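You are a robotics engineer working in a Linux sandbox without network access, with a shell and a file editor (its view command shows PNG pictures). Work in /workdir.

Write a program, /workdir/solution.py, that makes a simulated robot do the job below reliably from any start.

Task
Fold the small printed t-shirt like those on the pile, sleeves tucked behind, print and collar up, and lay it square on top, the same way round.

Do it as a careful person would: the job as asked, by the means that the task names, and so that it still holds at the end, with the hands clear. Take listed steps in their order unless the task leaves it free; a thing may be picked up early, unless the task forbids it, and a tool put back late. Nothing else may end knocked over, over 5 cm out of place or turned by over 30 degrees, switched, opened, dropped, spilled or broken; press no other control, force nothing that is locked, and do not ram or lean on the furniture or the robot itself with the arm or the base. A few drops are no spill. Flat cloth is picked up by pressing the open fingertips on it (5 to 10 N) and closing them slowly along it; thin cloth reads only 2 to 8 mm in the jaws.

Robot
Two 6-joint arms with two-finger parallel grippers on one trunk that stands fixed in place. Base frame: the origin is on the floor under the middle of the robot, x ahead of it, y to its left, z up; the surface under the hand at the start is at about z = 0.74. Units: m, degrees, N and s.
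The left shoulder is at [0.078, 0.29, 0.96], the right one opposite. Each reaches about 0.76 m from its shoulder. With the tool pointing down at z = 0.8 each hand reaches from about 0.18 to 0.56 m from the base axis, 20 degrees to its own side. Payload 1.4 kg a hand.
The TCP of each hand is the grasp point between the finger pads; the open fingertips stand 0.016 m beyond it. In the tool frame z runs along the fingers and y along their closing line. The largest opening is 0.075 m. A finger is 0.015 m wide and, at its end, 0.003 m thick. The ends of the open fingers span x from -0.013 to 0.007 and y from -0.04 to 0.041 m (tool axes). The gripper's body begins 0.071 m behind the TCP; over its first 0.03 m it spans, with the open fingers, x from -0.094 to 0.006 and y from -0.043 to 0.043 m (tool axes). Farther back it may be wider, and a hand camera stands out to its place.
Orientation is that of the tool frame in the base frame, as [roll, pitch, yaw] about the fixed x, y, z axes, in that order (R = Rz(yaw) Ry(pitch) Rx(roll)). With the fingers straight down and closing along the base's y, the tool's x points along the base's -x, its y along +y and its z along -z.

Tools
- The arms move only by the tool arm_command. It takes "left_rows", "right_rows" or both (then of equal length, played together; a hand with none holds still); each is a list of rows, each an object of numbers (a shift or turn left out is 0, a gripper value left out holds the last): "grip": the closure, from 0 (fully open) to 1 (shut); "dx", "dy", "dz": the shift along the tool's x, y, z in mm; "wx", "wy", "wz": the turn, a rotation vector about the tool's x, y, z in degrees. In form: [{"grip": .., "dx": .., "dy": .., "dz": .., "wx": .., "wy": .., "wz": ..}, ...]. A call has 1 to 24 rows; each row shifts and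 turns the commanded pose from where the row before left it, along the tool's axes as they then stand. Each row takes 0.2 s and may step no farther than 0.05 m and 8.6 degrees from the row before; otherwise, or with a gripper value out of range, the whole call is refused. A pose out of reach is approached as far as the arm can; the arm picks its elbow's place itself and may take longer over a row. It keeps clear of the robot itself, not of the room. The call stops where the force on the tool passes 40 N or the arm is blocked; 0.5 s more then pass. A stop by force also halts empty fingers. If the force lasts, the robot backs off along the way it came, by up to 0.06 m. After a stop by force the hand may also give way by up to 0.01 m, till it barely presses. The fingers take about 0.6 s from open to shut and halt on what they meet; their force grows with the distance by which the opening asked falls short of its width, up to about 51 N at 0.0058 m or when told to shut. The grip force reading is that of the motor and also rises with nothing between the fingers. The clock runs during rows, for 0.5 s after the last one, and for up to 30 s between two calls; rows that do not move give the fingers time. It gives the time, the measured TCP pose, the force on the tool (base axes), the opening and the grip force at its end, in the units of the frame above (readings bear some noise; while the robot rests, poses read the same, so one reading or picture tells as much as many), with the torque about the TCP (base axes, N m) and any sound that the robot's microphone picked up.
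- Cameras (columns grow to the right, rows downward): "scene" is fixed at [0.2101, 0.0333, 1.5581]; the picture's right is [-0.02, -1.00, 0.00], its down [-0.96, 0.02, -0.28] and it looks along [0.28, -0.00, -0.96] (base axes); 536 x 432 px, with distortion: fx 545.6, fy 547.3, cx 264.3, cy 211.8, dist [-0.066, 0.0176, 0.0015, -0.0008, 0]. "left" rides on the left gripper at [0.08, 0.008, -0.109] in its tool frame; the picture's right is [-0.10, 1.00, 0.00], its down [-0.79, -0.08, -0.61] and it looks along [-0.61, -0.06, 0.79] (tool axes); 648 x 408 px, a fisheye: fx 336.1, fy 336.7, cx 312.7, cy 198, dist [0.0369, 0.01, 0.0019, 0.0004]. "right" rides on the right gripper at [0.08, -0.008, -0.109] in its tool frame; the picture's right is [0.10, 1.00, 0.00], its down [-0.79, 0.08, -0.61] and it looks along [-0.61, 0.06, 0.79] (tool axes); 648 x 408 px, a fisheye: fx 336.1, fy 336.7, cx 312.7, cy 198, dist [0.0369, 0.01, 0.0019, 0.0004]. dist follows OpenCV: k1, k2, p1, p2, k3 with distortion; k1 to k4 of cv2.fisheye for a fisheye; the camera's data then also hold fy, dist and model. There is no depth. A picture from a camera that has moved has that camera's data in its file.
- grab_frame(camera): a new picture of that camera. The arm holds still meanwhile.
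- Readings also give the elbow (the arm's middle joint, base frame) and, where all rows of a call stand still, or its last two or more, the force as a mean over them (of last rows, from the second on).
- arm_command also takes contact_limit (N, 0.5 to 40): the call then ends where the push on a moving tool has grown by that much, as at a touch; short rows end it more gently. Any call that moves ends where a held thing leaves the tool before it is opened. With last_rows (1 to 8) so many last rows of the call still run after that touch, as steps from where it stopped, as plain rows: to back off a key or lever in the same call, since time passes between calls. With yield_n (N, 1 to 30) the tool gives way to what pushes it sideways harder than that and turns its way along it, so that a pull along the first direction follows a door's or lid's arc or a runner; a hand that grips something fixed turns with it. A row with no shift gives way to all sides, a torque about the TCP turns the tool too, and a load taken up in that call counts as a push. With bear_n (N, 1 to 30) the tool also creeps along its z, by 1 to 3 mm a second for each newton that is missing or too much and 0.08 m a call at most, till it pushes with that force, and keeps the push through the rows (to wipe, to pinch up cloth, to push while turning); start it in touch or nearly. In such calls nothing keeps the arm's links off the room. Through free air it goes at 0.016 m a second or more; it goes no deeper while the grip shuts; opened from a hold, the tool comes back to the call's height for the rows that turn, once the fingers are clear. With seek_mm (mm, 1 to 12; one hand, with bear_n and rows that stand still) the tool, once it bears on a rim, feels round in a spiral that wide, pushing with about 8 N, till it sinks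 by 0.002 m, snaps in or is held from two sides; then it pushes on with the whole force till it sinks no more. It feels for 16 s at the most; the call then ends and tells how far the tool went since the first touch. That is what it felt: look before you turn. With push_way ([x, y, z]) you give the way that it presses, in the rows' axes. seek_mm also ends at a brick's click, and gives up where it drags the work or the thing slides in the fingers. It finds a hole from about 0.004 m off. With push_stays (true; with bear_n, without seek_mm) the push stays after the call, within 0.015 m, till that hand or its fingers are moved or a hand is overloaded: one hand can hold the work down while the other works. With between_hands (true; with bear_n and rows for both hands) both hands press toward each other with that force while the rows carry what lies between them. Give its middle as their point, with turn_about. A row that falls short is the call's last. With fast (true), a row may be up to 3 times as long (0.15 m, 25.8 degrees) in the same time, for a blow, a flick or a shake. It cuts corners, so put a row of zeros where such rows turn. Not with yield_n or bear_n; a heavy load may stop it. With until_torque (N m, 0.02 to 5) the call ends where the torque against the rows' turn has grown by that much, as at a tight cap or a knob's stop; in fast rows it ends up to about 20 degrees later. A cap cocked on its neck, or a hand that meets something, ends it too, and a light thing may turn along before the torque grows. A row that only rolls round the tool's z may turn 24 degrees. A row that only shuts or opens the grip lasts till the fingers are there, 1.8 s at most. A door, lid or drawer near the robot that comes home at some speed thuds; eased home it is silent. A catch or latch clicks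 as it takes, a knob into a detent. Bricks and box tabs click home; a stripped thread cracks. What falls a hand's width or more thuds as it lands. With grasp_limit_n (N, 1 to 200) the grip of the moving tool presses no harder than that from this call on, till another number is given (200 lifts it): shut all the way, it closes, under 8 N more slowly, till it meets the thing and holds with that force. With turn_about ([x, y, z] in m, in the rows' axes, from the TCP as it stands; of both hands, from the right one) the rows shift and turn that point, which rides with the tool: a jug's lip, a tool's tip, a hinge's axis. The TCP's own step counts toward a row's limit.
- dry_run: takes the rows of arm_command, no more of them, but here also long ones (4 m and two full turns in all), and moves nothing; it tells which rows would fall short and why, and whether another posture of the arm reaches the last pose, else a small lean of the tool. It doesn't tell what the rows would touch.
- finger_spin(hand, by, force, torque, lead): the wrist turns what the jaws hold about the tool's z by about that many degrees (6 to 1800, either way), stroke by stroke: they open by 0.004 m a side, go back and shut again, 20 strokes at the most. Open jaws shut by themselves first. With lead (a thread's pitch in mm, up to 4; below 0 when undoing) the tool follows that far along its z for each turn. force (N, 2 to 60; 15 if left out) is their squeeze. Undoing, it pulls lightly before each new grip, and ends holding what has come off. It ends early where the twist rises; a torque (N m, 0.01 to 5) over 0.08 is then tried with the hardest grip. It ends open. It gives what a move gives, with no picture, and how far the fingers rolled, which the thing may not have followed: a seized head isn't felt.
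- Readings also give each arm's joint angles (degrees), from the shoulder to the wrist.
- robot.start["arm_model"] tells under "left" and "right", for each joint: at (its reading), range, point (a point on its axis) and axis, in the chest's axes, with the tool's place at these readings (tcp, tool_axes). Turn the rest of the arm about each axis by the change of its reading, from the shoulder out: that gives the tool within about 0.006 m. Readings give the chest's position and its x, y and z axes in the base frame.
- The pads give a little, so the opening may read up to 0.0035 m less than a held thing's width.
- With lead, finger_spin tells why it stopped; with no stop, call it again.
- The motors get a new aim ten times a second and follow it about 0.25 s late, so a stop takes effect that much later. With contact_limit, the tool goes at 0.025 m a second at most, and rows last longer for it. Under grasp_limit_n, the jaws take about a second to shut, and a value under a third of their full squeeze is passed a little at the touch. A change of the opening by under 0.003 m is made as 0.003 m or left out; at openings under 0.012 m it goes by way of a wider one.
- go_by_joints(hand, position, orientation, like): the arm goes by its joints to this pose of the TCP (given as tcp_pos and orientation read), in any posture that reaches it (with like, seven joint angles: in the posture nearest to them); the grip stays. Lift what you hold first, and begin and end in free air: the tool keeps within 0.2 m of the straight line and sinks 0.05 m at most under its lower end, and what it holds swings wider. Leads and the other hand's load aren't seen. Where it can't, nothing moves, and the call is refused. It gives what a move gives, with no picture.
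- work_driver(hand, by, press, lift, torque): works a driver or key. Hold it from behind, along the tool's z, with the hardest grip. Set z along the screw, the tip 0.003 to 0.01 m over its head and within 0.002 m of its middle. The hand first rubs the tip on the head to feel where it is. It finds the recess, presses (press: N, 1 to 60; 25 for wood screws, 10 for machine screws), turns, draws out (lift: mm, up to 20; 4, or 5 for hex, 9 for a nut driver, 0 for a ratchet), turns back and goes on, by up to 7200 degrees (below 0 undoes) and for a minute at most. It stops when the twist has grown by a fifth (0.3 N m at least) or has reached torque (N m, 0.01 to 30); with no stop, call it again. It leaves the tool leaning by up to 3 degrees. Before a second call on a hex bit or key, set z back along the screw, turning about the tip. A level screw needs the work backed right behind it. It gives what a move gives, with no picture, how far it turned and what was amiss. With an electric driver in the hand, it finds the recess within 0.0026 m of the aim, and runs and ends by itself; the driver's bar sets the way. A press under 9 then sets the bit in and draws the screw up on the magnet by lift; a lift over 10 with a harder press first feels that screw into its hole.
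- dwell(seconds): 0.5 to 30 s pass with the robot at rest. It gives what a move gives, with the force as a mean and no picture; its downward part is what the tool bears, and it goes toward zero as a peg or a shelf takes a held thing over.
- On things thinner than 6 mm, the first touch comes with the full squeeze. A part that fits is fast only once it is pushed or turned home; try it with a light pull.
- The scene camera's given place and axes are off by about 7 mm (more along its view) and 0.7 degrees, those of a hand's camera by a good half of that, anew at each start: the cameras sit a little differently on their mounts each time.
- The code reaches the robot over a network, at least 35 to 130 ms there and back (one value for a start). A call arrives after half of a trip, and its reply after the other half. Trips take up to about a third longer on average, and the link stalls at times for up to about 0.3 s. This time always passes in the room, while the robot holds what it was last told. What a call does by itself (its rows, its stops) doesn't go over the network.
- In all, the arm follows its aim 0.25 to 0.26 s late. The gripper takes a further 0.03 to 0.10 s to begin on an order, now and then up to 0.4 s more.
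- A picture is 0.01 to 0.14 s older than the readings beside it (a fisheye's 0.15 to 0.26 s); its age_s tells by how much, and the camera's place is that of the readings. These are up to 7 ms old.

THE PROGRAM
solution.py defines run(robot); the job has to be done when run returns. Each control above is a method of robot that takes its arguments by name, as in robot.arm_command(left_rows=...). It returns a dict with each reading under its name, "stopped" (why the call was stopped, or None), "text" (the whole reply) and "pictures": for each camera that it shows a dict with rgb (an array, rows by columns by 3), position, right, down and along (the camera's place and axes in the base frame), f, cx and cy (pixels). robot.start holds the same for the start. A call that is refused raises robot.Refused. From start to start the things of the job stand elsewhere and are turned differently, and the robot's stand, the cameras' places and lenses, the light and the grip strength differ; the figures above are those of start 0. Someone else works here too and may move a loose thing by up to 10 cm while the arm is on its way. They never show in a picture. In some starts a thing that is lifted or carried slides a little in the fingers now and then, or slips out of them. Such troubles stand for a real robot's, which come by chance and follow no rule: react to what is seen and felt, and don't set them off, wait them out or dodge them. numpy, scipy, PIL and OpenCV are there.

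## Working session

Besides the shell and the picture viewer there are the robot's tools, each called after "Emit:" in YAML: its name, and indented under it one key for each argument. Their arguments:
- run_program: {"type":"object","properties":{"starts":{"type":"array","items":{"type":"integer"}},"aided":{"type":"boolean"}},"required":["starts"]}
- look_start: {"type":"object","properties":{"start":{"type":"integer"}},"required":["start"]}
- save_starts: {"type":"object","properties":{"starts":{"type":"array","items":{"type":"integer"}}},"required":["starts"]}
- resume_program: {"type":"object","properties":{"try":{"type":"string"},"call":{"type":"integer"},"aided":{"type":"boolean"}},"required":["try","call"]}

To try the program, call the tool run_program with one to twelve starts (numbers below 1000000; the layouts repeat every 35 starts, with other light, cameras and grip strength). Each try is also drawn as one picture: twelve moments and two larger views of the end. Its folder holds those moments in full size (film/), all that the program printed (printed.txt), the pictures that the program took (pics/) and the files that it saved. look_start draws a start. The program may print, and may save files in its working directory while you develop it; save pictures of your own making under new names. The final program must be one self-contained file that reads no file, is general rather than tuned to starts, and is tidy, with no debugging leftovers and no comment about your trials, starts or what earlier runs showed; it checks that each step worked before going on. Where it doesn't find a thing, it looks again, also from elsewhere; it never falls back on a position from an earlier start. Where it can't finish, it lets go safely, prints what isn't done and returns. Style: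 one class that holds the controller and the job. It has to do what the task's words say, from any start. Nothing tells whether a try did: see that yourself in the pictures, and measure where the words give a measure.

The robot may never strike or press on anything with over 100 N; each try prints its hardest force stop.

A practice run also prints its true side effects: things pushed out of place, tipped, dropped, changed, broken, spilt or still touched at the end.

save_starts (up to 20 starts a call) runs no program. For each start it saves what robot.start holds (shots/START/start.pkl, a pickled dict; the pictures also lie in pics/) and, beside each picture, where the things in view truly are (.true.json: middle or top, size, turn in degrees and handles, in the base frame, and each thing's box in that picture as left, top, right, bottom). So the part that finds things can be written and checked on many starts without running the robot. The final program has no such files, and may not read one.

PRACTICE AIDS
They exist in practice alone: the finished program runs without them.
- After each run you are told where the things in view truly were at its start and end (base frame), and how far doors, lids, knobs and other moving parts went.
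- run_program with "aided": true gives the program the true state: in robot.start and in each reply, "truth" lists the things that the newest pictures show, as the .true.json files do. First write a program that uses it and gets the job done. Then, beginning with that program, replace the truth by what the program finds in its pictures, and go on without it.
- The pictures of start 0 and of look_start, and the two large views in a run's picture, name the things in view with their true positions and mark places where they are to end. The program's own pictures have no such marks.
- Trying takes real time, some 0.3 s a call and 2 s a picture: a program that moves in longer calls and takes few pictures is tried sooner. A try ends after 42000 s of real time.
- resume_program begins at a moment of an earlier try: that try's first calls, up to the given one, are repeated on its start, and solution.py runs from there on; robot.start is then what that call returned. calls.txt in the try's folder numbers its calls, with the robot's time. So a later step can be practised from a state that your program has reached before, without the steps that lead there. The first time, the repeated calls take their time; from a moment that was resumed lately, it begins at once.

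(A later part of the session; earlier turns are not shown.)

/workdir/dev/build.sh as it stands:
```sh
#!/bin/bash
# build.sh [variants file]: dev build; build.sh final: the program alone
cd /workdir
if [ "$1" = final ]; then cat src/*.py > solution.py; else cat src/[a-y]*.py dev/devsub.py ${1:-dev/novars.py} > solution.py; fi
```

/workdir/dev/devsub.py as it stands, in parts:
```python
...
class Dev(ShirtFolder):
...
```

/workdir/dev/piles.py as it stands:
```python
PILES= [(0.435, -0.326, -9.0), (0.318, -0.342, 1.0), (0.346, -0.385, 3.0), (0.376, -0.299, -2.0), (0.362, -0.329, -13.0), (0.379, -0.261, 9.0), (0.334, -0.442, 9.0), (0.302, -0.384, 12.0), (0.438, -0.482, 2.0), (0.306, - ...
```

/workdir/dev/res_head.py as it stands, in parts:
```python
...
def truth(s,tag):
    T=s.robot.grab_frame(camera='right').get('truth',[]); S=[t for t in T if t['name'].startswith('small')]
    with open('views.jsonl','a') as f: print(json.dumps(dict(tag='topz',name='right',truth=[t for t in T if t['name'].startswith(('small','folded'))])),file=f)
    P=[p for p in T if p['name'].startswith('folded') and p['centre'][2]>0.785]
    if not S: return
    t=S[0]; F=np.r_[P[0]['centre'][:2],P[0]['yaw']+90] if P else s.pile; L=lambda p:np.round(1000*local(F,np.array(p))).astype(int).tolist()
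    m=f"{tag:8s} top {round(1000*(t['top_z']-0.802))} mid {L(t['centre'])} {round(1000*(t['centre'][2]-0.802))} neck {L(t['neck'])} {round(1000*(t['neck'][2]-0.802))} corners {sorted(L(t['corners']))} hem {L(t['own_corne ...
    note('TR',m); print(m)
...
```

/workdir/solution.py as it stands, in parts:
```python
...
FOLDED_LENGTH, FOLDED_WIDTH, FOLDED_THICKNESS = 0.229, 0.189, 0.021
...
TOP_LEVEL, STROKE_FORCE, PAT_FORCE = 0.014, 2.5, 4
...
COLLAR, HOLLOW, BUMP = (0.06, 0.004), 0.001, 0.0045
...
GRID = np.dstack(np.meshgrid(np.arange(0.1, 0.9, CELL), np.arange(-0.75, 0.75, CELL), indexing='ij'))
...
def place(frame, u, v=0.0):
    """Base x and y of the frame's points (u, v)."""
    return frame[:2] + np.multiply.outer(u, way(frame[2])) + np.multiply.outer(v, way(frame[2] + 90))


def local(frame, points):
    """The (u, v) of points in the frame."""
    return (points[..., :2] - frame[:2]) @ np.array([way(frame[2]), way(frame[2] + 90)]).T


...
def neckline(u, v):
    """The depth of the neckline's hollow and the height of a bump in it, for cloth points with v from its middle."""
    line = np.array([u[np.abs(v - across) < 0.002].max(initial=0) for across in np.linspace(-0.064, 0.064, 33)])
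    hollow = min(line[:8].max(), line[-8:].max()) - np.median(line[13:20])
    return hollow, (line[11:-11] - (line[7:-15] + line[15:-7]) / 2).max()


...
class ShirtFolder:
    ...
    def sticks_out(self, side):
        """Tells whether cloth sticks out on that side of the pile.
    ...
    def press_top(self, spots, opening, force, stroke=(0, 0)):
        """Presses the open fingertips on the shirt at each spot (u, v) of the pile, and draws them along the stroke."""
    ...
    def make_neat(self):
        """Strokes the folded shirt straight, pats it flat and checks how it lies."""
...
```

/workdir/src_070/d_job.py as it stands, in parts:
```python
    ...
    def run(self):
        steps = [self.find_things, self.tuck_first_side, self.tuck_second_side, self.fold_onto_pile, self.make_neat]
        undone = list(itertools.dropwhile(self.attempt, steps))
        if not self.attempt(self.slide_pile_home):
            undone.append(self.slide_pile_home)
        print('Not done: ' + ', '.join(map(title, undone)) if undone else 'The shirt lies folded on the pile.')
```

```bash
cd /workdir; for f in r4 r5 r6 r7; do echo "--- $f"; cat dev/$f.py; done; echo; cat dev/vw.py; ls runs | grep -v '_start[0-9]*$' | tail -30; cat dev/rp5.py | head -40
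```

```text
--- r4
def restore(s):
    S=STATES[NO]; s.errors=np.array(S['errors']); s.pile=np.array(S['pile']); s.top=S['top']; s.start_from_reading(SIDE)
def JOB(s):
    note(s.goal['right'][0]); ShirtFolder.put_back(s); truth(s,'freed'); s.pat_flat(); s.check_shirt(); truth(s,'end')
--- r5
def restore(s):
    S=STATES[NO]; s.errors=np.array(S['errors']); s.pile=np.array(S['pile']); s.top=S['top']
    s.start_from_reading(SIDE)
def prof(s,tag):
    m,p=s.look_at_top(); u,v=local(s.pile,p).T
    print(tag,'L',[int(1000*v[np.abs(u-k)<0.01].max(initial=0)) for k in np.arange(-0.08,0.09,0.02)],'R',[int(-1000*v[np.abs(u-k)<0.01].min(initial=0)) for k in np.arange(-0.08,0.09,0.02)],'mark',np.round(local(s.pile,m)*1000),round(m[2]-s.pile[2]))
def nudge(s,side,u,v0,v1,z0,z1,tilt,opening):
    h=hand_for(s.pile); axes=tool(s.pile[2]+90*side,-tilt)
    def at(v,z,**more): return dict({h:(np.r_[place(s.pile,u,side*v),s.top+z],axes)},**more)
    s.move(at(v0,0.1,opening=opening),at(v0,0.04,step=0.03),at(v0,z0,step=0.02))
    s.move(at(v1,z1,step=0.006),at(v1,z1),at(v1+0.015,z1+0.01,step=0.01),at(v1+0.02,0.1,step=0.03))
def JOB(s):
    prof(s,'first'); truth(s,'first')
    nudge(s,1,0.045,0.14,0.082,-0.012,0.006,15,0.05)
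    prof(s,'nudged'); truth(s,'nudged')
    s.pat_flat(); prof(s,'end'); truth(s,'end')
--- r6
def restore(s):
    S=STATES[NO]; s.errors=np.array(S['errors']); s.pile=np.array(S['pile']); s.top=S['top']
    s.start_from_reading(SIDE)
_lt=Dev.look_at_top; _pt=Dev.press_top
def lt(s):
    m,p=_lt(s); u,v=local(s.pile,p).T; c=local(s.pile,place(m,*COLLAR))[1]; a=v[np.abs(u-0.065)<0.022]
    print('collar %.0f L %.0f R %.0f hollow %.1f bump %.1f'%tuple(1000*np.r_[c,a.max(),-a.min(),neckline(u,v-c)])); truth(s,'look'); return m,p
def pt(s,spots,o,f,stroke=(0,0)):
    spots=list(spots); print('   press',len(spots),np.round(spots[0],3),np.round(stroke,3)); return _pt(s,spots,o,f,stroke)
Dev.look_at_top,Dev.press_top=lt,pt
def JOB(s):
    print(s.attempt(s.make_neat))
--- r7
_dc=dark_cloth
def dark_cloth(view,core,allowed):
    c=_dc(view,core,allowed); dark_cloth.last=c; return c
def JOB(s):
    s.move({'right':(np.r_[s.pile[:2],s.top+TOP_LEVEL+0.1],s.reaching('right',s.pile[:2],s.pile[2])),'opening':0.045})
    for side in (1,-1):
        r=s.sticks_out(side); uu,vv=local(s.pile,GRID[dark_cloth.last]).T
        print(side,r,[int(1000*((side*vv)[np.abs(uu-k)<0.005].max(initial=0)-FOLDED_WIDTH/2)) for k in np.linspace(-0.1,0.1,21)])
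    s.look_at_top()

# recorded views of a try, with the program's classes
import sys,glob,json,pickle,numpy as np,cv2,re,os
sys.path.insert(0,'/workdir/dev')
exec(''.join(open(f).read() for f in sorted(glob.glob('/workdir/src/[a-y]*.py'))))
exec(open('/workdir/dev/piles.py').read())
def tv(picture,frame,height,us,vs):
    flat=place(frame,*np.meshgrid(us,vs,indexing='ij')); return sample(picture,project(picture,np.dstack([flat,np.full(flat.shape[:2],height)])))
np.set_printoptions(precision=3,suppress=True,linewidth=220)
LUT=(255*(np.arange(256)/255)**0.5).astype('u1')
def tries(run,st='all'):
    for d in sorted(glob.glob(f'/workdir/runs/{int(run):03d}_*'),key=lambda d:int(d.split('start')[1].split('_')[0])):
        n=int(d.split('start')[1].split('_')[0])
        if st=='all' or str(n) in st.split(','): yield n,d
def views(d):
    V=[json.loads(l) for l in open(d+'/views.jsonl')]; fs=sorted(glob.glob(d+'/pics/*.png')); fs=[f for f in fs if not os.path.basename(f).startswith('000')]
    for v,f in zip(V,fs): assert f.endswith(v['name']+'.png'),(f,v['name']); v['file']=f
    return V[:len(fs)]
def pix(v,raw=False):
    p={k:(np.array(x) if isinstance(x,list) and k not in('truth',) else x) for k,x in (v['raw'] if raw else v).items()}
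    p['rgb']=cv2.imread(v['file'])[...,::-1].copy(); p['smooth']=cv2.GaussianBlur(p['rgb'].astype('f4'),(0,0),0.9); return p
def show(t,text=''):
    o=np.ascontiguousarray(LUT[np.nan_to_num(t).clip(0,255).astype('u1')][...,::-1]); cv2.putText(o,text,(4,14),0,.45,(0,140,0),1); return o
def grid(ims,cols,f='/workdir/dev/sheet.png'):
    h=max(i.shape[0] for i in ims); w=max(i.shape[1] for i in ims); ims=[np.pad(i,((0,h-i.shape[0]),(0,w-i.shape[1]),(0,0))) for i in ims]
    while len(ims)%cols: ims.append(ims[0]*0)
    cv2.imwrite(f,np.vstack([np.hstack(ims[i:i+cols]) for i in range(0,len(ims),cols)]))
class Stub:
    def __init__(s,n): s.start=pickle.load(open(f'/workdir/shots/{n%35}/start.pkl','rb'))
# rp5.py run,run: the strip before the lay-on and the first look after it
import os
exec(open('/workdir/dev/replay.py').read().split("if __name__")[0])
def one(a):
    n,d=a; r=Rob(n,d); c=r.c=Re(r); lk=c.look; P=[]; out={}
    def look(cam):
        p=lk(cam); P.append(p); return p
    c.look=look
    ae=c.along_edges
    def along(*a):
        res=ae(*a); out['ae']=res; return res
    c.along_edges=along
    def pinch_fold(strip):
        p=[p for p in P if p['name']=='scene'][-1]; v=c.corrected(p)
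        out['strip']=strip; out['im']=tv(v,strip,TABLE+0.008,np.arange(0.48,-0.03,-0.001),np.arange(0.125,-0.125,-0.001))
        m=nearest_print(top_view(v,TABLE+0.008),place(strip,0.33)); out['mark']=None if m is None else np.r_[local(strip,m[0]),m[0][2]-strip[2]]
        out['pts']=local(strip,out['ae'][1]); out['far']=c.far; out['pile']=c.pile.copy()
        raise Done
    c.pinch_fold=pinch_fold
    try: c.run()
    except Done: pass
    del out['ae']
    calls=[l.split() for l in open(d+'/calls.txt')]; g=[int(l[0]) for l in calls if l[-1]=='grab_frame']
    out['ncalls']=g[r.k]-g[r.k-1]; out['call']=g[r.k-1]
    return n,out
if __name__=='__main__':
    import multiprocessing as mp
    with mp.Pool(2) as p: R=dict(p.imap(one,[t for run in sys.argv[1].split(',') for t in tries(run)]))
    pickle.dump(R,open('/tmp/strips.pkl','wb'))
    ims=[]
    for n,o in R.items():
        u,v=o['pts'].T; m=o['mark']
        L=[v[np.abs(u-k)<0.01].max(initial=0) for k in(0.03,0.12,0.21,0.3,0.38)]; Rr=[-v[np.abs(u-k)<0.01].min(initial=0) for k in(0.03,0.12,0.21,0.3,0.38)]
        print(n,o['far'][0],'calls',o['ncalls'],'mark',None if m is None else np.round(m*[1000,1000,1]).astype(int),'L',np.round(1000*np.array(L)).astype(int),'R',np.round(1000*np.array(Rr)).astype(int),np.round(o['strip'],2))
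        ims.append(show(o['im'],f"{n} {o['far'][0]}"))
    grid(ims[-12:],6)
```

```bash
cd /workdir; grep -l "MODEL" dev/*.py; grep -n "restore" dev/*.py | grep -v "^dev/r[0-9].py" | head; for f in $(grep -l "MODEL" dev/*.py | grep -v -e states -e replay); do echo "--- $f"; cut -c1-250 $f; done; ls runs | grep -E '^0(6[2-9])' | grep -v '^068'; ls runs/069*; head -c 600 dev/states.py
```

```text
dev/mkres.py
dev/replay.py
dev/res_head.py
dev/states.py
dev/res_head.py:17:def restore(s):
dev/res_head.py:24:        s=Dev(robot); restore(s); JOB(s)
--- dev/mkres.py
# states after the lay-on of earlier tries, for resumed runs
exec(open('/workdir/dev/vw.py').read())
S={}
for a in sys.argv[1:]:
    run,n=a.split(':')
    for n,d in tries(run,n):
        V=views(d); log=open(d+'/log.txt').read().split('\n'); k=max(i for i,l in enumerate(log) if l.startswith('lay_on'))
        l=[l for l in log[:k] if l.startswith('>> find_pile')][-1][13:].rsplit(' ',1)
        t=[x for x in log[k:] if x.startswith('release')][1].split('t=')[1].split()[0]
        call=[c.split()[0] for c in open(d+'/calls.txt') if len(c.split())>1 and c.split()[1]==t][0]
        S[n]=dict(pile=eval(l[0]),top=float(l[1]),errors=np.round([v for v in V if v['tag']=='cloth_near'][-1]['errors'],6).tolist())
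        print(os.path.basename(d),call,l)
m=Stub(0).start; print(m['arm_model']['left']['at'],Stub(5).start['arm_model']['left']['at'],m['chest position'],Stub(5).start['chest position'])
open('/workdir/dev/states.py','w').write('STATES='+repr(S)+'\nMODEL='+repr(json.loads(json.dumps(m['arm_model'],default=lambda a:a.tolist())))+'\n')
--- dev/res_head.py
VARS={}
def truth(s,tag):
    T=s.robot.grab_frame(camera='right').get('truth',[]); S=[t for t in T if t['name'].startswith('small')]
    with open('views.jsonl','a') as f: print(json.dumps(dict(tag='topz',name='right',truth=[t for t in T if t['name'].startswith(('small','folded'))])),file=f)
    P=[p for p in T if p['name'].startswith('folded') and p['centre'][2]>0.785]
    if not S: return
    t=S[0]; F=np.r_[P[0]['centre'][:2],P[0]['yaw']+90] if P else s.pile; L=lambda p:np.round(1000*local(F,np.array(p))).astype(int).tolist()
    m=f"{tag:8s} top {round(1000*(t['top_z']-0.802))} mid {L(t['centre'])} {round(1000*(t['centre'][2]-0.802))} neck {L(t['neck'])} {round(1000*(t['neck'][2]-0.802))} corners {sorted(L(t['corners']))} hem {L(t['own_corners'][:2])} pile {np.round(loca
    note('TR',m); print(m)
def stroke(s,u,v,du,dv,yaw=0,opening=0.045,level=0.016,press=2):
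    h=hand_for(s.pile)
    def at(u,v,height,**more): return dict({h:(np.r_[place(s.pile,u,v),s.top+height],tool(s.pile[2]+yaw))},**more)
    s.move(at(u,v,0.1,opening=opening),at(u,v,0.065))
    with contextlib.suppress(Blocked): s.move(at(u,v,level+0.008,step=0.025),at(u,v,level,press=press,rows=2))
    s.move(at(u+du,v+dv,level,press=press,step=0.006),at(u+du,v+dv,level+0.008,rows=2),at(u+du,v+dv,0.1,step=0.03))
    truth(s,'stroke')
def restore(s):
    S=STATES[NO]; s.errors=np.array(S['errors']); s.pile=np.array(S['pile']); s.top=S['top']
    R=s.reading; s.start_from_reading(SIDE)
    for h in SIDE: s.reading=s.robot.go_by_joints(hand=h,position=list(R[h+'_tcp_pos']),orientation=list(R[h+'_orientation']),like=list(R[h+'_joint angles']))
def run(robot):
    robot.start.setdefault('arm_model',MODEL)
    try:
        s=Dev(robot); restore(s); JOB(s)
    except Exception: note(traceback.format_exc()); print(traceback.format_exc()[-300:])
064_start673
065_start660
066_start660
067_start673
STATES={660: {'pile': [0.3663599363752873, -0.39007118156199616, 11.94087440579185], 'top': 0.8018873781877478, 'home': None, 'errors': [-0.0014, -0.006106, -0.011941, -0.004519, 0.000459, 0.00603, 0.36636, -0.390071, 11.940874, 0.791387, 0.0, 0.0, 0.0, 0.0, 0.0, 0.0, 0.000457, 0.000127, -0.00072, -0.018812, 0.001159, -0.014853, -0.004679, 0.000666, 0.00103, -0.000497, -0.001002, -6.8e-05, 0.004093, -0.009124, 0.000546, -8.4e-05, -0.000578, -0.0003, -0.013611, 0.0444, -0.019081, -0.007576, 0.007693, 0.002681, 0.000342, 0.002812, -0.000186, 0.002919, 0.000246, -0.001085]}, 673: {'pile': [0.4255ls: cannot access 'runs/069*': No such file or directory
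```

```bash
cd /workdir; python3 dev/replay.py 70:702; cat > dev/r8.py <<'EOF'
_dc=dark_cloth
def dark_cloth(view,core,allowed):
    c=_dc(view,core,allowed); dark_cloth.last=c; return c
_lt=Dev.look_at_top; _pt=Dev.press_top; _so=Dev.sticks_out
def lt(s):
    m,p=_lt(s); u,v=local(s.pile,p).T; c=local(s.pile,place(m,*COLLAR))[1]; a=v[np.abs(u-0.065)<0.022]
    print('collar %.0f L %.0f R %.0f hollow %.1f bump %.1f'%tuple(1000*np.r_[c,a.max(),-a.min(),neckline(u,v-c)])); return m,p
def pt(s,spots,o,f,stroke=(0,0)):
    spots=list(spots); print('   press',len(spots),np.round(spots[0],3),np.round(stroke,3)); return _pt(s,spots,o,f,stroke)
def so(s,side):
    r=_so(s,side); uu,vv=local(s.pile,GRID[dark_cloth.last]).T
    print(side,r,[int(1000*((side*vv)[np.abs(uu-k)<0.005].max(initial=0)-FOLDED_WIDTH/2)) for k in np.linspace(-0.1,0.1,21)]); truth(s,'side'); return r
Dev.look_at_top,Dev.press_top,Dev.sticks_out=lt,pt,so
EOF
cat > dev/j1.py <<'EOF'
def JOB(s):
    s.press_top([(0.055,0.066)],0.02,STROKE_FORCE,(0.003,-0.03))
    s.sticks_out(1)
    try: s.make_neat()
    except Trouble as t: print(t)
EOF
cat dev/states.py dev/res_head.py dev/r8.py dev/j1.py > /tmp/vars.py; dev/build.sh /tmp/vars.py; python3 -m py_compile solution.py
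```

```text
070_start702 resume at 94 next picture 119_right.json [ 0.343 -0.379  3.453] 0.8040974291723355 None [-0.212 -0.004  0.051  5.26  -0.189 -1.734] [['92', '152.3', 's', 'arm_command'], ['93', '157.9', 's', 'arm_command'], ['94', '163.1', 's', 'arm_command'], ['95', '165.9', 's', 'arm_command'], ['96', '165.9', 's', 'grab_frame'], ['97', '168.8', 's', 'arm_command']]
```

Emit:
resume_program:
  try: "070_start702"
  call: 120
  aided: true

```text
start 702: the program ran to its end; ended at 295 s after 45 calls; force stops 0; side effects: none; picture: runs/073_start702/film.png
truly, at the start (base frame, m): small printed t-shirt middle [0.513, 0.005, 0.742], its own corners (two of the hem, then the upper outer ends) [[0.289, 0.182, 0.742], [0.274, -0.151, 0.742], [0.616, -0.252, 0.743], [0.639, 0.252, 0.743]], the middle of its top edge [0.716, -0.004, 0.742], 100% lying open; folded printed t-shirt middle [0.346, -0.385, 0.792], turned -87.0 degrees; folded printed t-shirt middle [0.353, -0.388, 0.771], turned -86.0 degrees; folded printed t-shirt middle [0.358, -0.384, 0.75], turned -89.0 degrees
truly, at the end (base frame, m): small printed t-shirt middle [0.333, -0.383, 0.814], its own corners (two of the hem, then the upper outer ends) [[0.413, -0.351, 0.805], [0.419, -0.429, 0.812], [0.363, -0.384, 0.808], [0.423, -0.382, 0.804]], the middle of its top edge [0.448, -0.393, 0.804], 28% lying open; folded printed t-shirt middle [0.346, -0.385, 0.792], turned -87.0 degrees; folded printed t-shirt middle [0.353, -0.389, 0.771], turned -86.0 degrees; folded printed t-shirt middle [0.358, -0.384, 0.75], turned -89.0 degrees; banded t-shirt roll middle [0.422, -0.598, 0.76], turned -89.0 degrees
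truly, parts that move: brown carton left bottom flap turns from 90 (shut) to 0 (open) degrees: 0 at the start, 0 to 0 on the way, 0 at the end; brown carton left wall turns from 90 (shut) to 0 (open) degrees: 2 at the start, 2 to 2 on the way, 2 at the end; brown carton front bottom flap turns from 90 (shut) to 0 (open) degrees: 0 at the start, 0 to 0 on the way, 0 at the end; brown carton left top flap turns from 90 (shut) to 0 (open) degrees: 0 at the start, 0 to 0 on the way, 0 at the end; brown carton front top flap turns from 90 (shut) to 0 (open) degrees: 0 at the start, 0 to 0 on the way, 0 at the end
   press 1 [0.055 0.066] [ 0.003 -0.03 ]
1 False [-7, -6, -6, -5, -5, -5, -5, -5, -4, -4, -1, 1, 4, 6, 7, 9, 10, 12, 13, 13, 10]
side     top 35 mid [-13, 4] 13 neck [101, 1] 2 corners [[-110, -84], [-109, 85], [85, 112], [115, -52]] hem [[67, 29], [73, -45]] pile [ 2. -7.]
collar -6 L 103 R 82 hollow 9.7 bump 6.0
   press 1 [ 0.065 -0.059] [ 0.005 -0.035]
collar -18 L 101 R 92 hollow 9.1 bump 0.0
   press 8 [-0.08  -0.045] [0 0]
1 True [-9, -8, -7, -7, -7, -6, -5, -5, -6, -5, -1, 1, 4, 6, 9, 11, 12, 13, 15, 15, 10]
side     top 28 mid [-13, 3] 12 neck [101, -13] 2 corners [[-113, -85], [-108, 85], [84, 114], [97, -84]] hem [[69, 30], [71, -48]] pile [ 2. -7.]
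collar -15 L 105 R 89 hollow 7.2 bump 0.0
the shirt sticks out over the pile's edge
```

```bash
cd /workdir; cat > dev/j1.py <<'EOF'
def JOB(s):
    s.press_top([(0.055,0.072)],0.02,STROKE_FORCE,(0.0,-0.048))
    s.sticks_out(1)
    try: s.make_neat()
    except Trouble as t: print(t)
EOF
cat dev/states.py dev/res_head.py dev/r8.py dev/j1.py > /tmp/vars.py; dev/build.sh /tmp/vars.py; python3 -m py_compile solution.py
```

```text
(no output)
```

Emit:
resume_program:
  try: "070_start702"
  call: 120
  aided: true

```text
start 702: the program ran to its end; ended at 298 s after 48 calls; force stops 0; side effects: none; picture: runs/074_start702/film.png
truly, at the start (base frame, m): small printed t-shirt middle [0.513, 0.005, 0.742], its own corners (two of the hem, then the upper outer ends) [[0.289, 0.182, 0.742], [0.274, -0.151, 0.742], [0.616, -0.252, 0.743], [0.639, 0.252, 0.743]], the middle of its top edge [0.716, -0.004, 0.742], 100% lying open; folded printed t-shirt middle [0.346, -0.385, 0.792], turned -87.0 degrees; folded printed t-shirt middle [0.353, -0.388, 0.771], turned -86.0 degrees; folded printed t-shirt middle [0.358, -0.384, 0.75], turned -89.0 degrees
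truly, at the end (base frame, m): small printed t-shirt middle [0.334, -0.386, 0.815], its own corners (two of the hem, then the upper outer ends) [[0.415, -0.371, 0.806], [0.422, -0.432, 0.811], [0.362, -0.393, 0.809], [0.424, -0.395, 0.807]], the middle of its top edge [0.448, -0.389, 0.804], 28% lying open; folded printed t-shirt middle [0.346, -0.385, 0.792], turned -87.0 degrees; folded printed t-shirt middle [0.353, -0.389, 0.771], turned -86.0 degrees; folded printed t-shirt middle [0.358, -0.384, 0.75], turned -89.0 degrees; banded t-shirt roll middle [0.422, -0.598, 0.76], turned -89.0 degrees
truly, parts that move: brown carton left bottom flap turns from 90 (shut) to 0 (open) degrees: 0 at the start, 0 to 0 on the way, 0 at the end; brown carton front bottom flap turns from 90 (shut) to 0 (open) degrees: 0 at the start, 0 to 0 on the way, 0 at the end; brown carton left wall turns from 90 (shut) to 0 (open) degrees: 2 at the start, 2 to 2 on the way, 2 at the end; brown carton left top flap turns from 90 (shut) to 0 (open) degrees: 0 at the start, 0 to 0 on the way, 0 at the end
   press 1 [0.055 0.072] [ 0.    -0.048]
1 False [-7, -6, -6, -5, -5, -6, -5, -5, -4, -4, -4, -4, -4, -3, -3, -4, -5, -5, -6, -12, -13]
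side     top 43 mid [-12, -3] 15 neck [100, -6] 8 corners [[-111, -85], [-101, 86], [93, 85], [94, -82]] hem [[64, 5], [72, -50]] pile [ 2. -7.]
collar -14 L 80 R 86 hollow 4.5 bump 6.0
   press 1 [0.065 0.039] [0.005 0.035]
collar -15 L 96 R 88 hollow 8.4 bump 4.1
   press 8 [-0.08  -0.045] [0 0]
1 False [-8, -8, -7, -7, -7, -6, -7, -5, -6, -6, -5, -2, 0, 2, 3, 5, 6, 7, 7, 9, 6]
side     top 30 mid [-12, 0] 13 neck [102, -9] 2 corners [[-113, -85], [-105, 87], [90, -89], [92, 106]] hem [[70, 10], [73, -51]] pile [ 2. -7.]
-1 False [3, 1, -9, -8, -8, -8, -9, -8, -5, -5, -6, -6, -7, -6, -6, 6, 2, -4, -6, -7, -13]
side     top 30 mid [-12, 0] 13 neck [102, -9] 2 corners [[-113, -85], [-105, 87], [90, -89], [92, 106]] hem [[70, 10], [73, -51]] pile [ 2. -7.]
collar -11 L 98 R 89 hollow 7.2 bump 4.0
```

```bash
cd /workdir; python3 - <<'EOF'
import glob,cv2,numpy as np
LUT=(255*(np.arange(256)/255)**0.5).astype('u1')
rows=[]
for d in ('runs/070_start702','runs/074_start702'):
    fs=sorted(glob.glob(d+'/pics/*_right.png'))[-3:]
    rows.append(np.hstack([LUT[cv2.imread(f)][:,60:590] for f in fs]))
cv2.imwrite('dev/sheet.png',np.vstack(rows))
EOF
cat dev/t41.py | head -5; python3 - <<'EOF'
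import subprocess
print(subprocess.run('cd /workdir; timeout 200 python3 dev/rp4.py 68 683,685,694 | grep -v folded',shell=True,capture_output=True,text=True).stdout) if False else None
EOF
```

```text
exec(open('/workdir/dev/vw.py').read())
R=pickle.load(open('/tmp/strips.pkl','rb')); T=[]
for n,o in R.items():
    u,v=o['pts'].T; m=o['mark']
    if m is None: print(n,'no mark'); continue
```

View /workdir/dev/sheet.png

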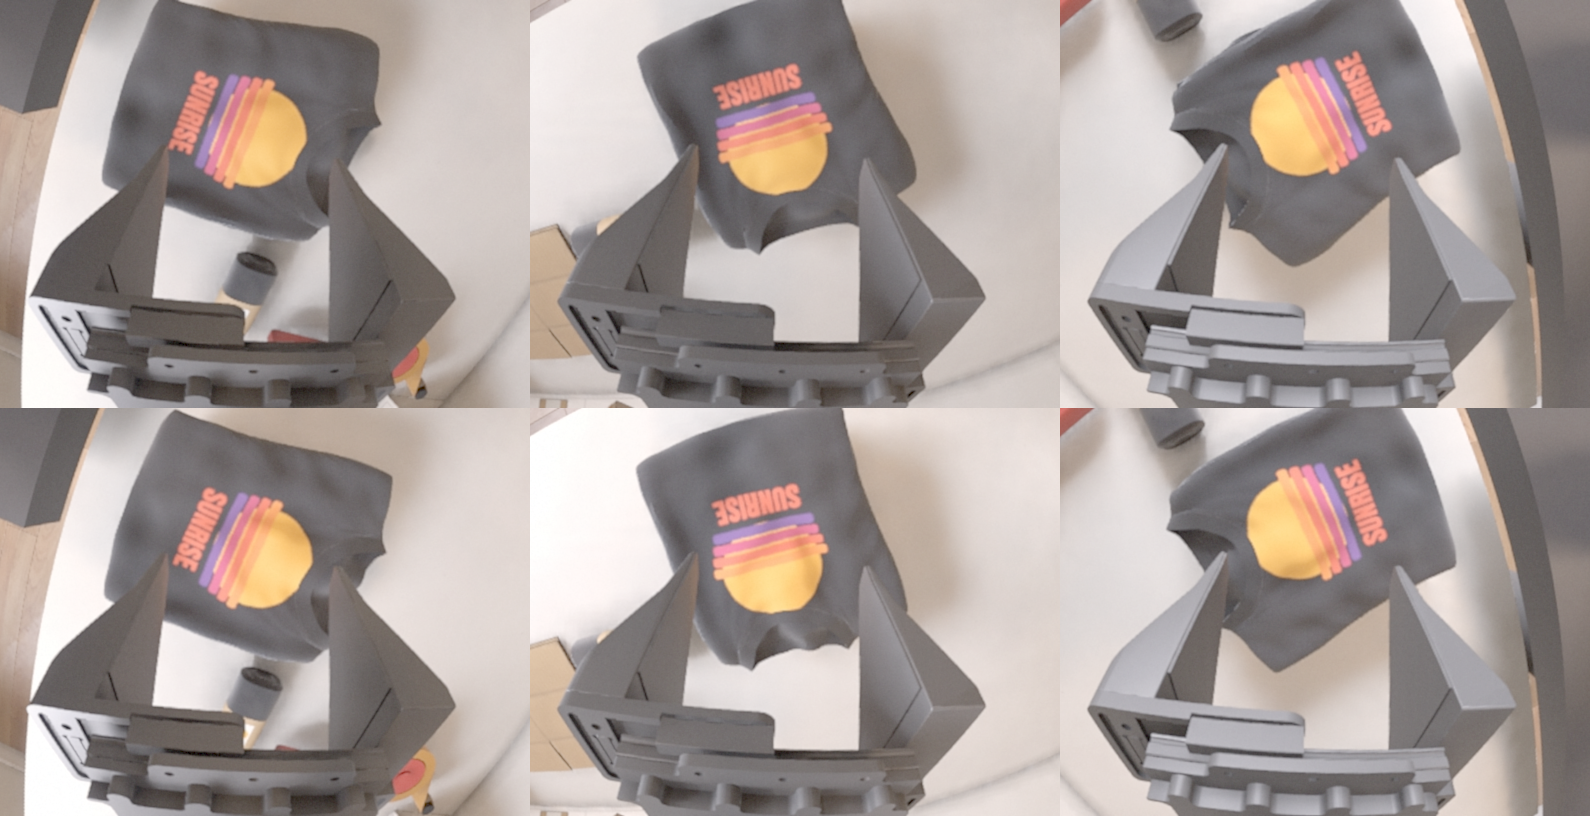

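```bash
cd /workdir; timeout 300 python3 dev/rp4.py 68 683,685,694,686 | grep -v folded
```

```text
===== 683 [ 0.282 -0.268  3.943]
    look collar -20 L 91 R 53 hollow -95.4 bump 58.4 beyond 0
    press 1 [ 0.065 -0.073] [ 0.005 -0.034]
    look collar -24 L 93 R 52 hollow -98.7 bump 58.4 beyond 0
    press 1 [ 0.065 -0.077] [ 0.005 -0.03 ]
    look collar -24 L 91 R 52 hollow -98.7 bump 58.4 beyond 0
    press 1 [ 0.065 -0.077] [ 0.005 -0.025]
    look collar -24 L 93 R 52 hollow -98.7 bump 58.4 beyond 0
    press 8 [-0.08  -0.045] [0 0]
683 side 1 True [-94, -94, -94, -94, -94, 4, 14, 15, 18, 25, 25, 24, 25, 25, 24, 22, 31, 32, 26, 21, 4]
    look collar -24 L 93 R 56 hollow -104.7 bump 54.2 beyond 0
    look collar -21 L 94 R 66 hollow -24.7 bump 21.2 beyond 0
    press 1 [ 0.065 -0.074] [ 0.005 -0.03 ]
    look collar -24 L 93 R 55 hollow -102.8 bump 56.3 beyond 0
    press 1 [ 0.065 -0.077] [ 0.005 -0.03 ]
    look collar -24 L 93 R 55 hollow -103.0 bump 56.3 beyond 0
    press 1 [ 0.065 -0.077] [ 0.005 -0.024]
    look collar -24 L 95 R 55 hollow -104.7 bump 58.3 beyond 0
    press 8 [-0.08  -0.045] [0 0]
683 side 1 True [-94, -94, -94, -94, -94, 4, 17, 17, 22, 33, 35, 37, 28, 23, 24, 31, 39, 36, 32, 23, 6]
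    look collar -24 L 95 R 74 hollow -22.3 bump 21.2 beyond 0
===== 685 [ 0.441 -0.431 -2.619]
    look collar 14 L 99 R 106 hollow 16.2 bump 1.0 beyond 0
    press 8 [-0.08  -0.045] [0 0]
685 side 1 False [-13, -12, -10, -10, -7, -7, -6, -4, -3, -1, 1, 1, 4, 4, 5, 5, 5, 6, 6, 7, 7]
685 side -1 False [6, 8, 8, 9, 9, 10, 11, 13, 14, 16, 18, 19, 21, 20, 20, 17, 21, 21, 20, 16, 3]
    look collar 12 L 99 R 104 hollow 12.0 bump 2.0 beyond 0
    look collar 12 L 99 R 104 hollow 11.9 bump 2.0 beyond 0
    look collar 19 L 102 R 101 hollow 12.1 bump 3.0 beyond 0
===== 686 [ 0.294 -0.357  2.775]
    look collar 2 L 97 R 83 hollow 13.5 bump 1.9 beyond 0
    press 8 [-0.08  -0.045] [0 0]
686 side 1 False [-94, -94, -94, -94, -8, -4, -1, -1, -1, -2, -1, 0, 3, 5, 7, 6, 8, 7, 7, 6, 4]
686 side -1 False [-94, -94, -94, 0, 1, 1, 2, 2, 3, 3, 4, 4, 5, 5, 6, 6, 2, 0, -11, -13, -19]
    look collar 4 L 97 R 83 hollow 13.4 bump 0.0 beyond 0
===== 694 [  0.308  -0.348 -11.705]
    look collar -8 L 108 R 76 hollow 14.4 bump 0.0 beyond 0
    press 1 [ 0.065 -0.061] [ 0.005 -0.016]
    look collar -14 L 107 R 89 hollow 12.5 bump 0.4 beyond 0
    press 8 [-0.08  -0.045] [0 0]
694 side 1 True [-7, -5, -5, -4, -4, -1, -1, 2, 4, 8, 12, 14, 20, 25, 28, 28, 28, 27, 23, 19, 9]
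    look collar -9 L 109 R 89 hollow 13.4 bump 0.0 beyond 0
    look collar -10 L 109 R 89 hollow 13.0 bump 0.0 beyond 0
    press 8 [-0.08  -0.045] [0 0]
694 side 1 True [-7, -5, -5, -4, -3, -1, 0, 2, 6, 10, 14, 16, 22, 27, 28, 29, 28, 27, 25, 19, 11]
    look collar -7 L 109 R 89 hollow 11.9 bump -0.6 beyond 0
Trouble in 'make neat': the shirt sticks out over the pile's edge
Trouble in 'make neat': the shirt sticks out over the pile's edge
Not done: make neat
Trouble in 'make neat': the shirt sticks out over the pile's edge
Trouble in 'make neat': the shirt sticks out over the pile's edge
Not done: make neat
```

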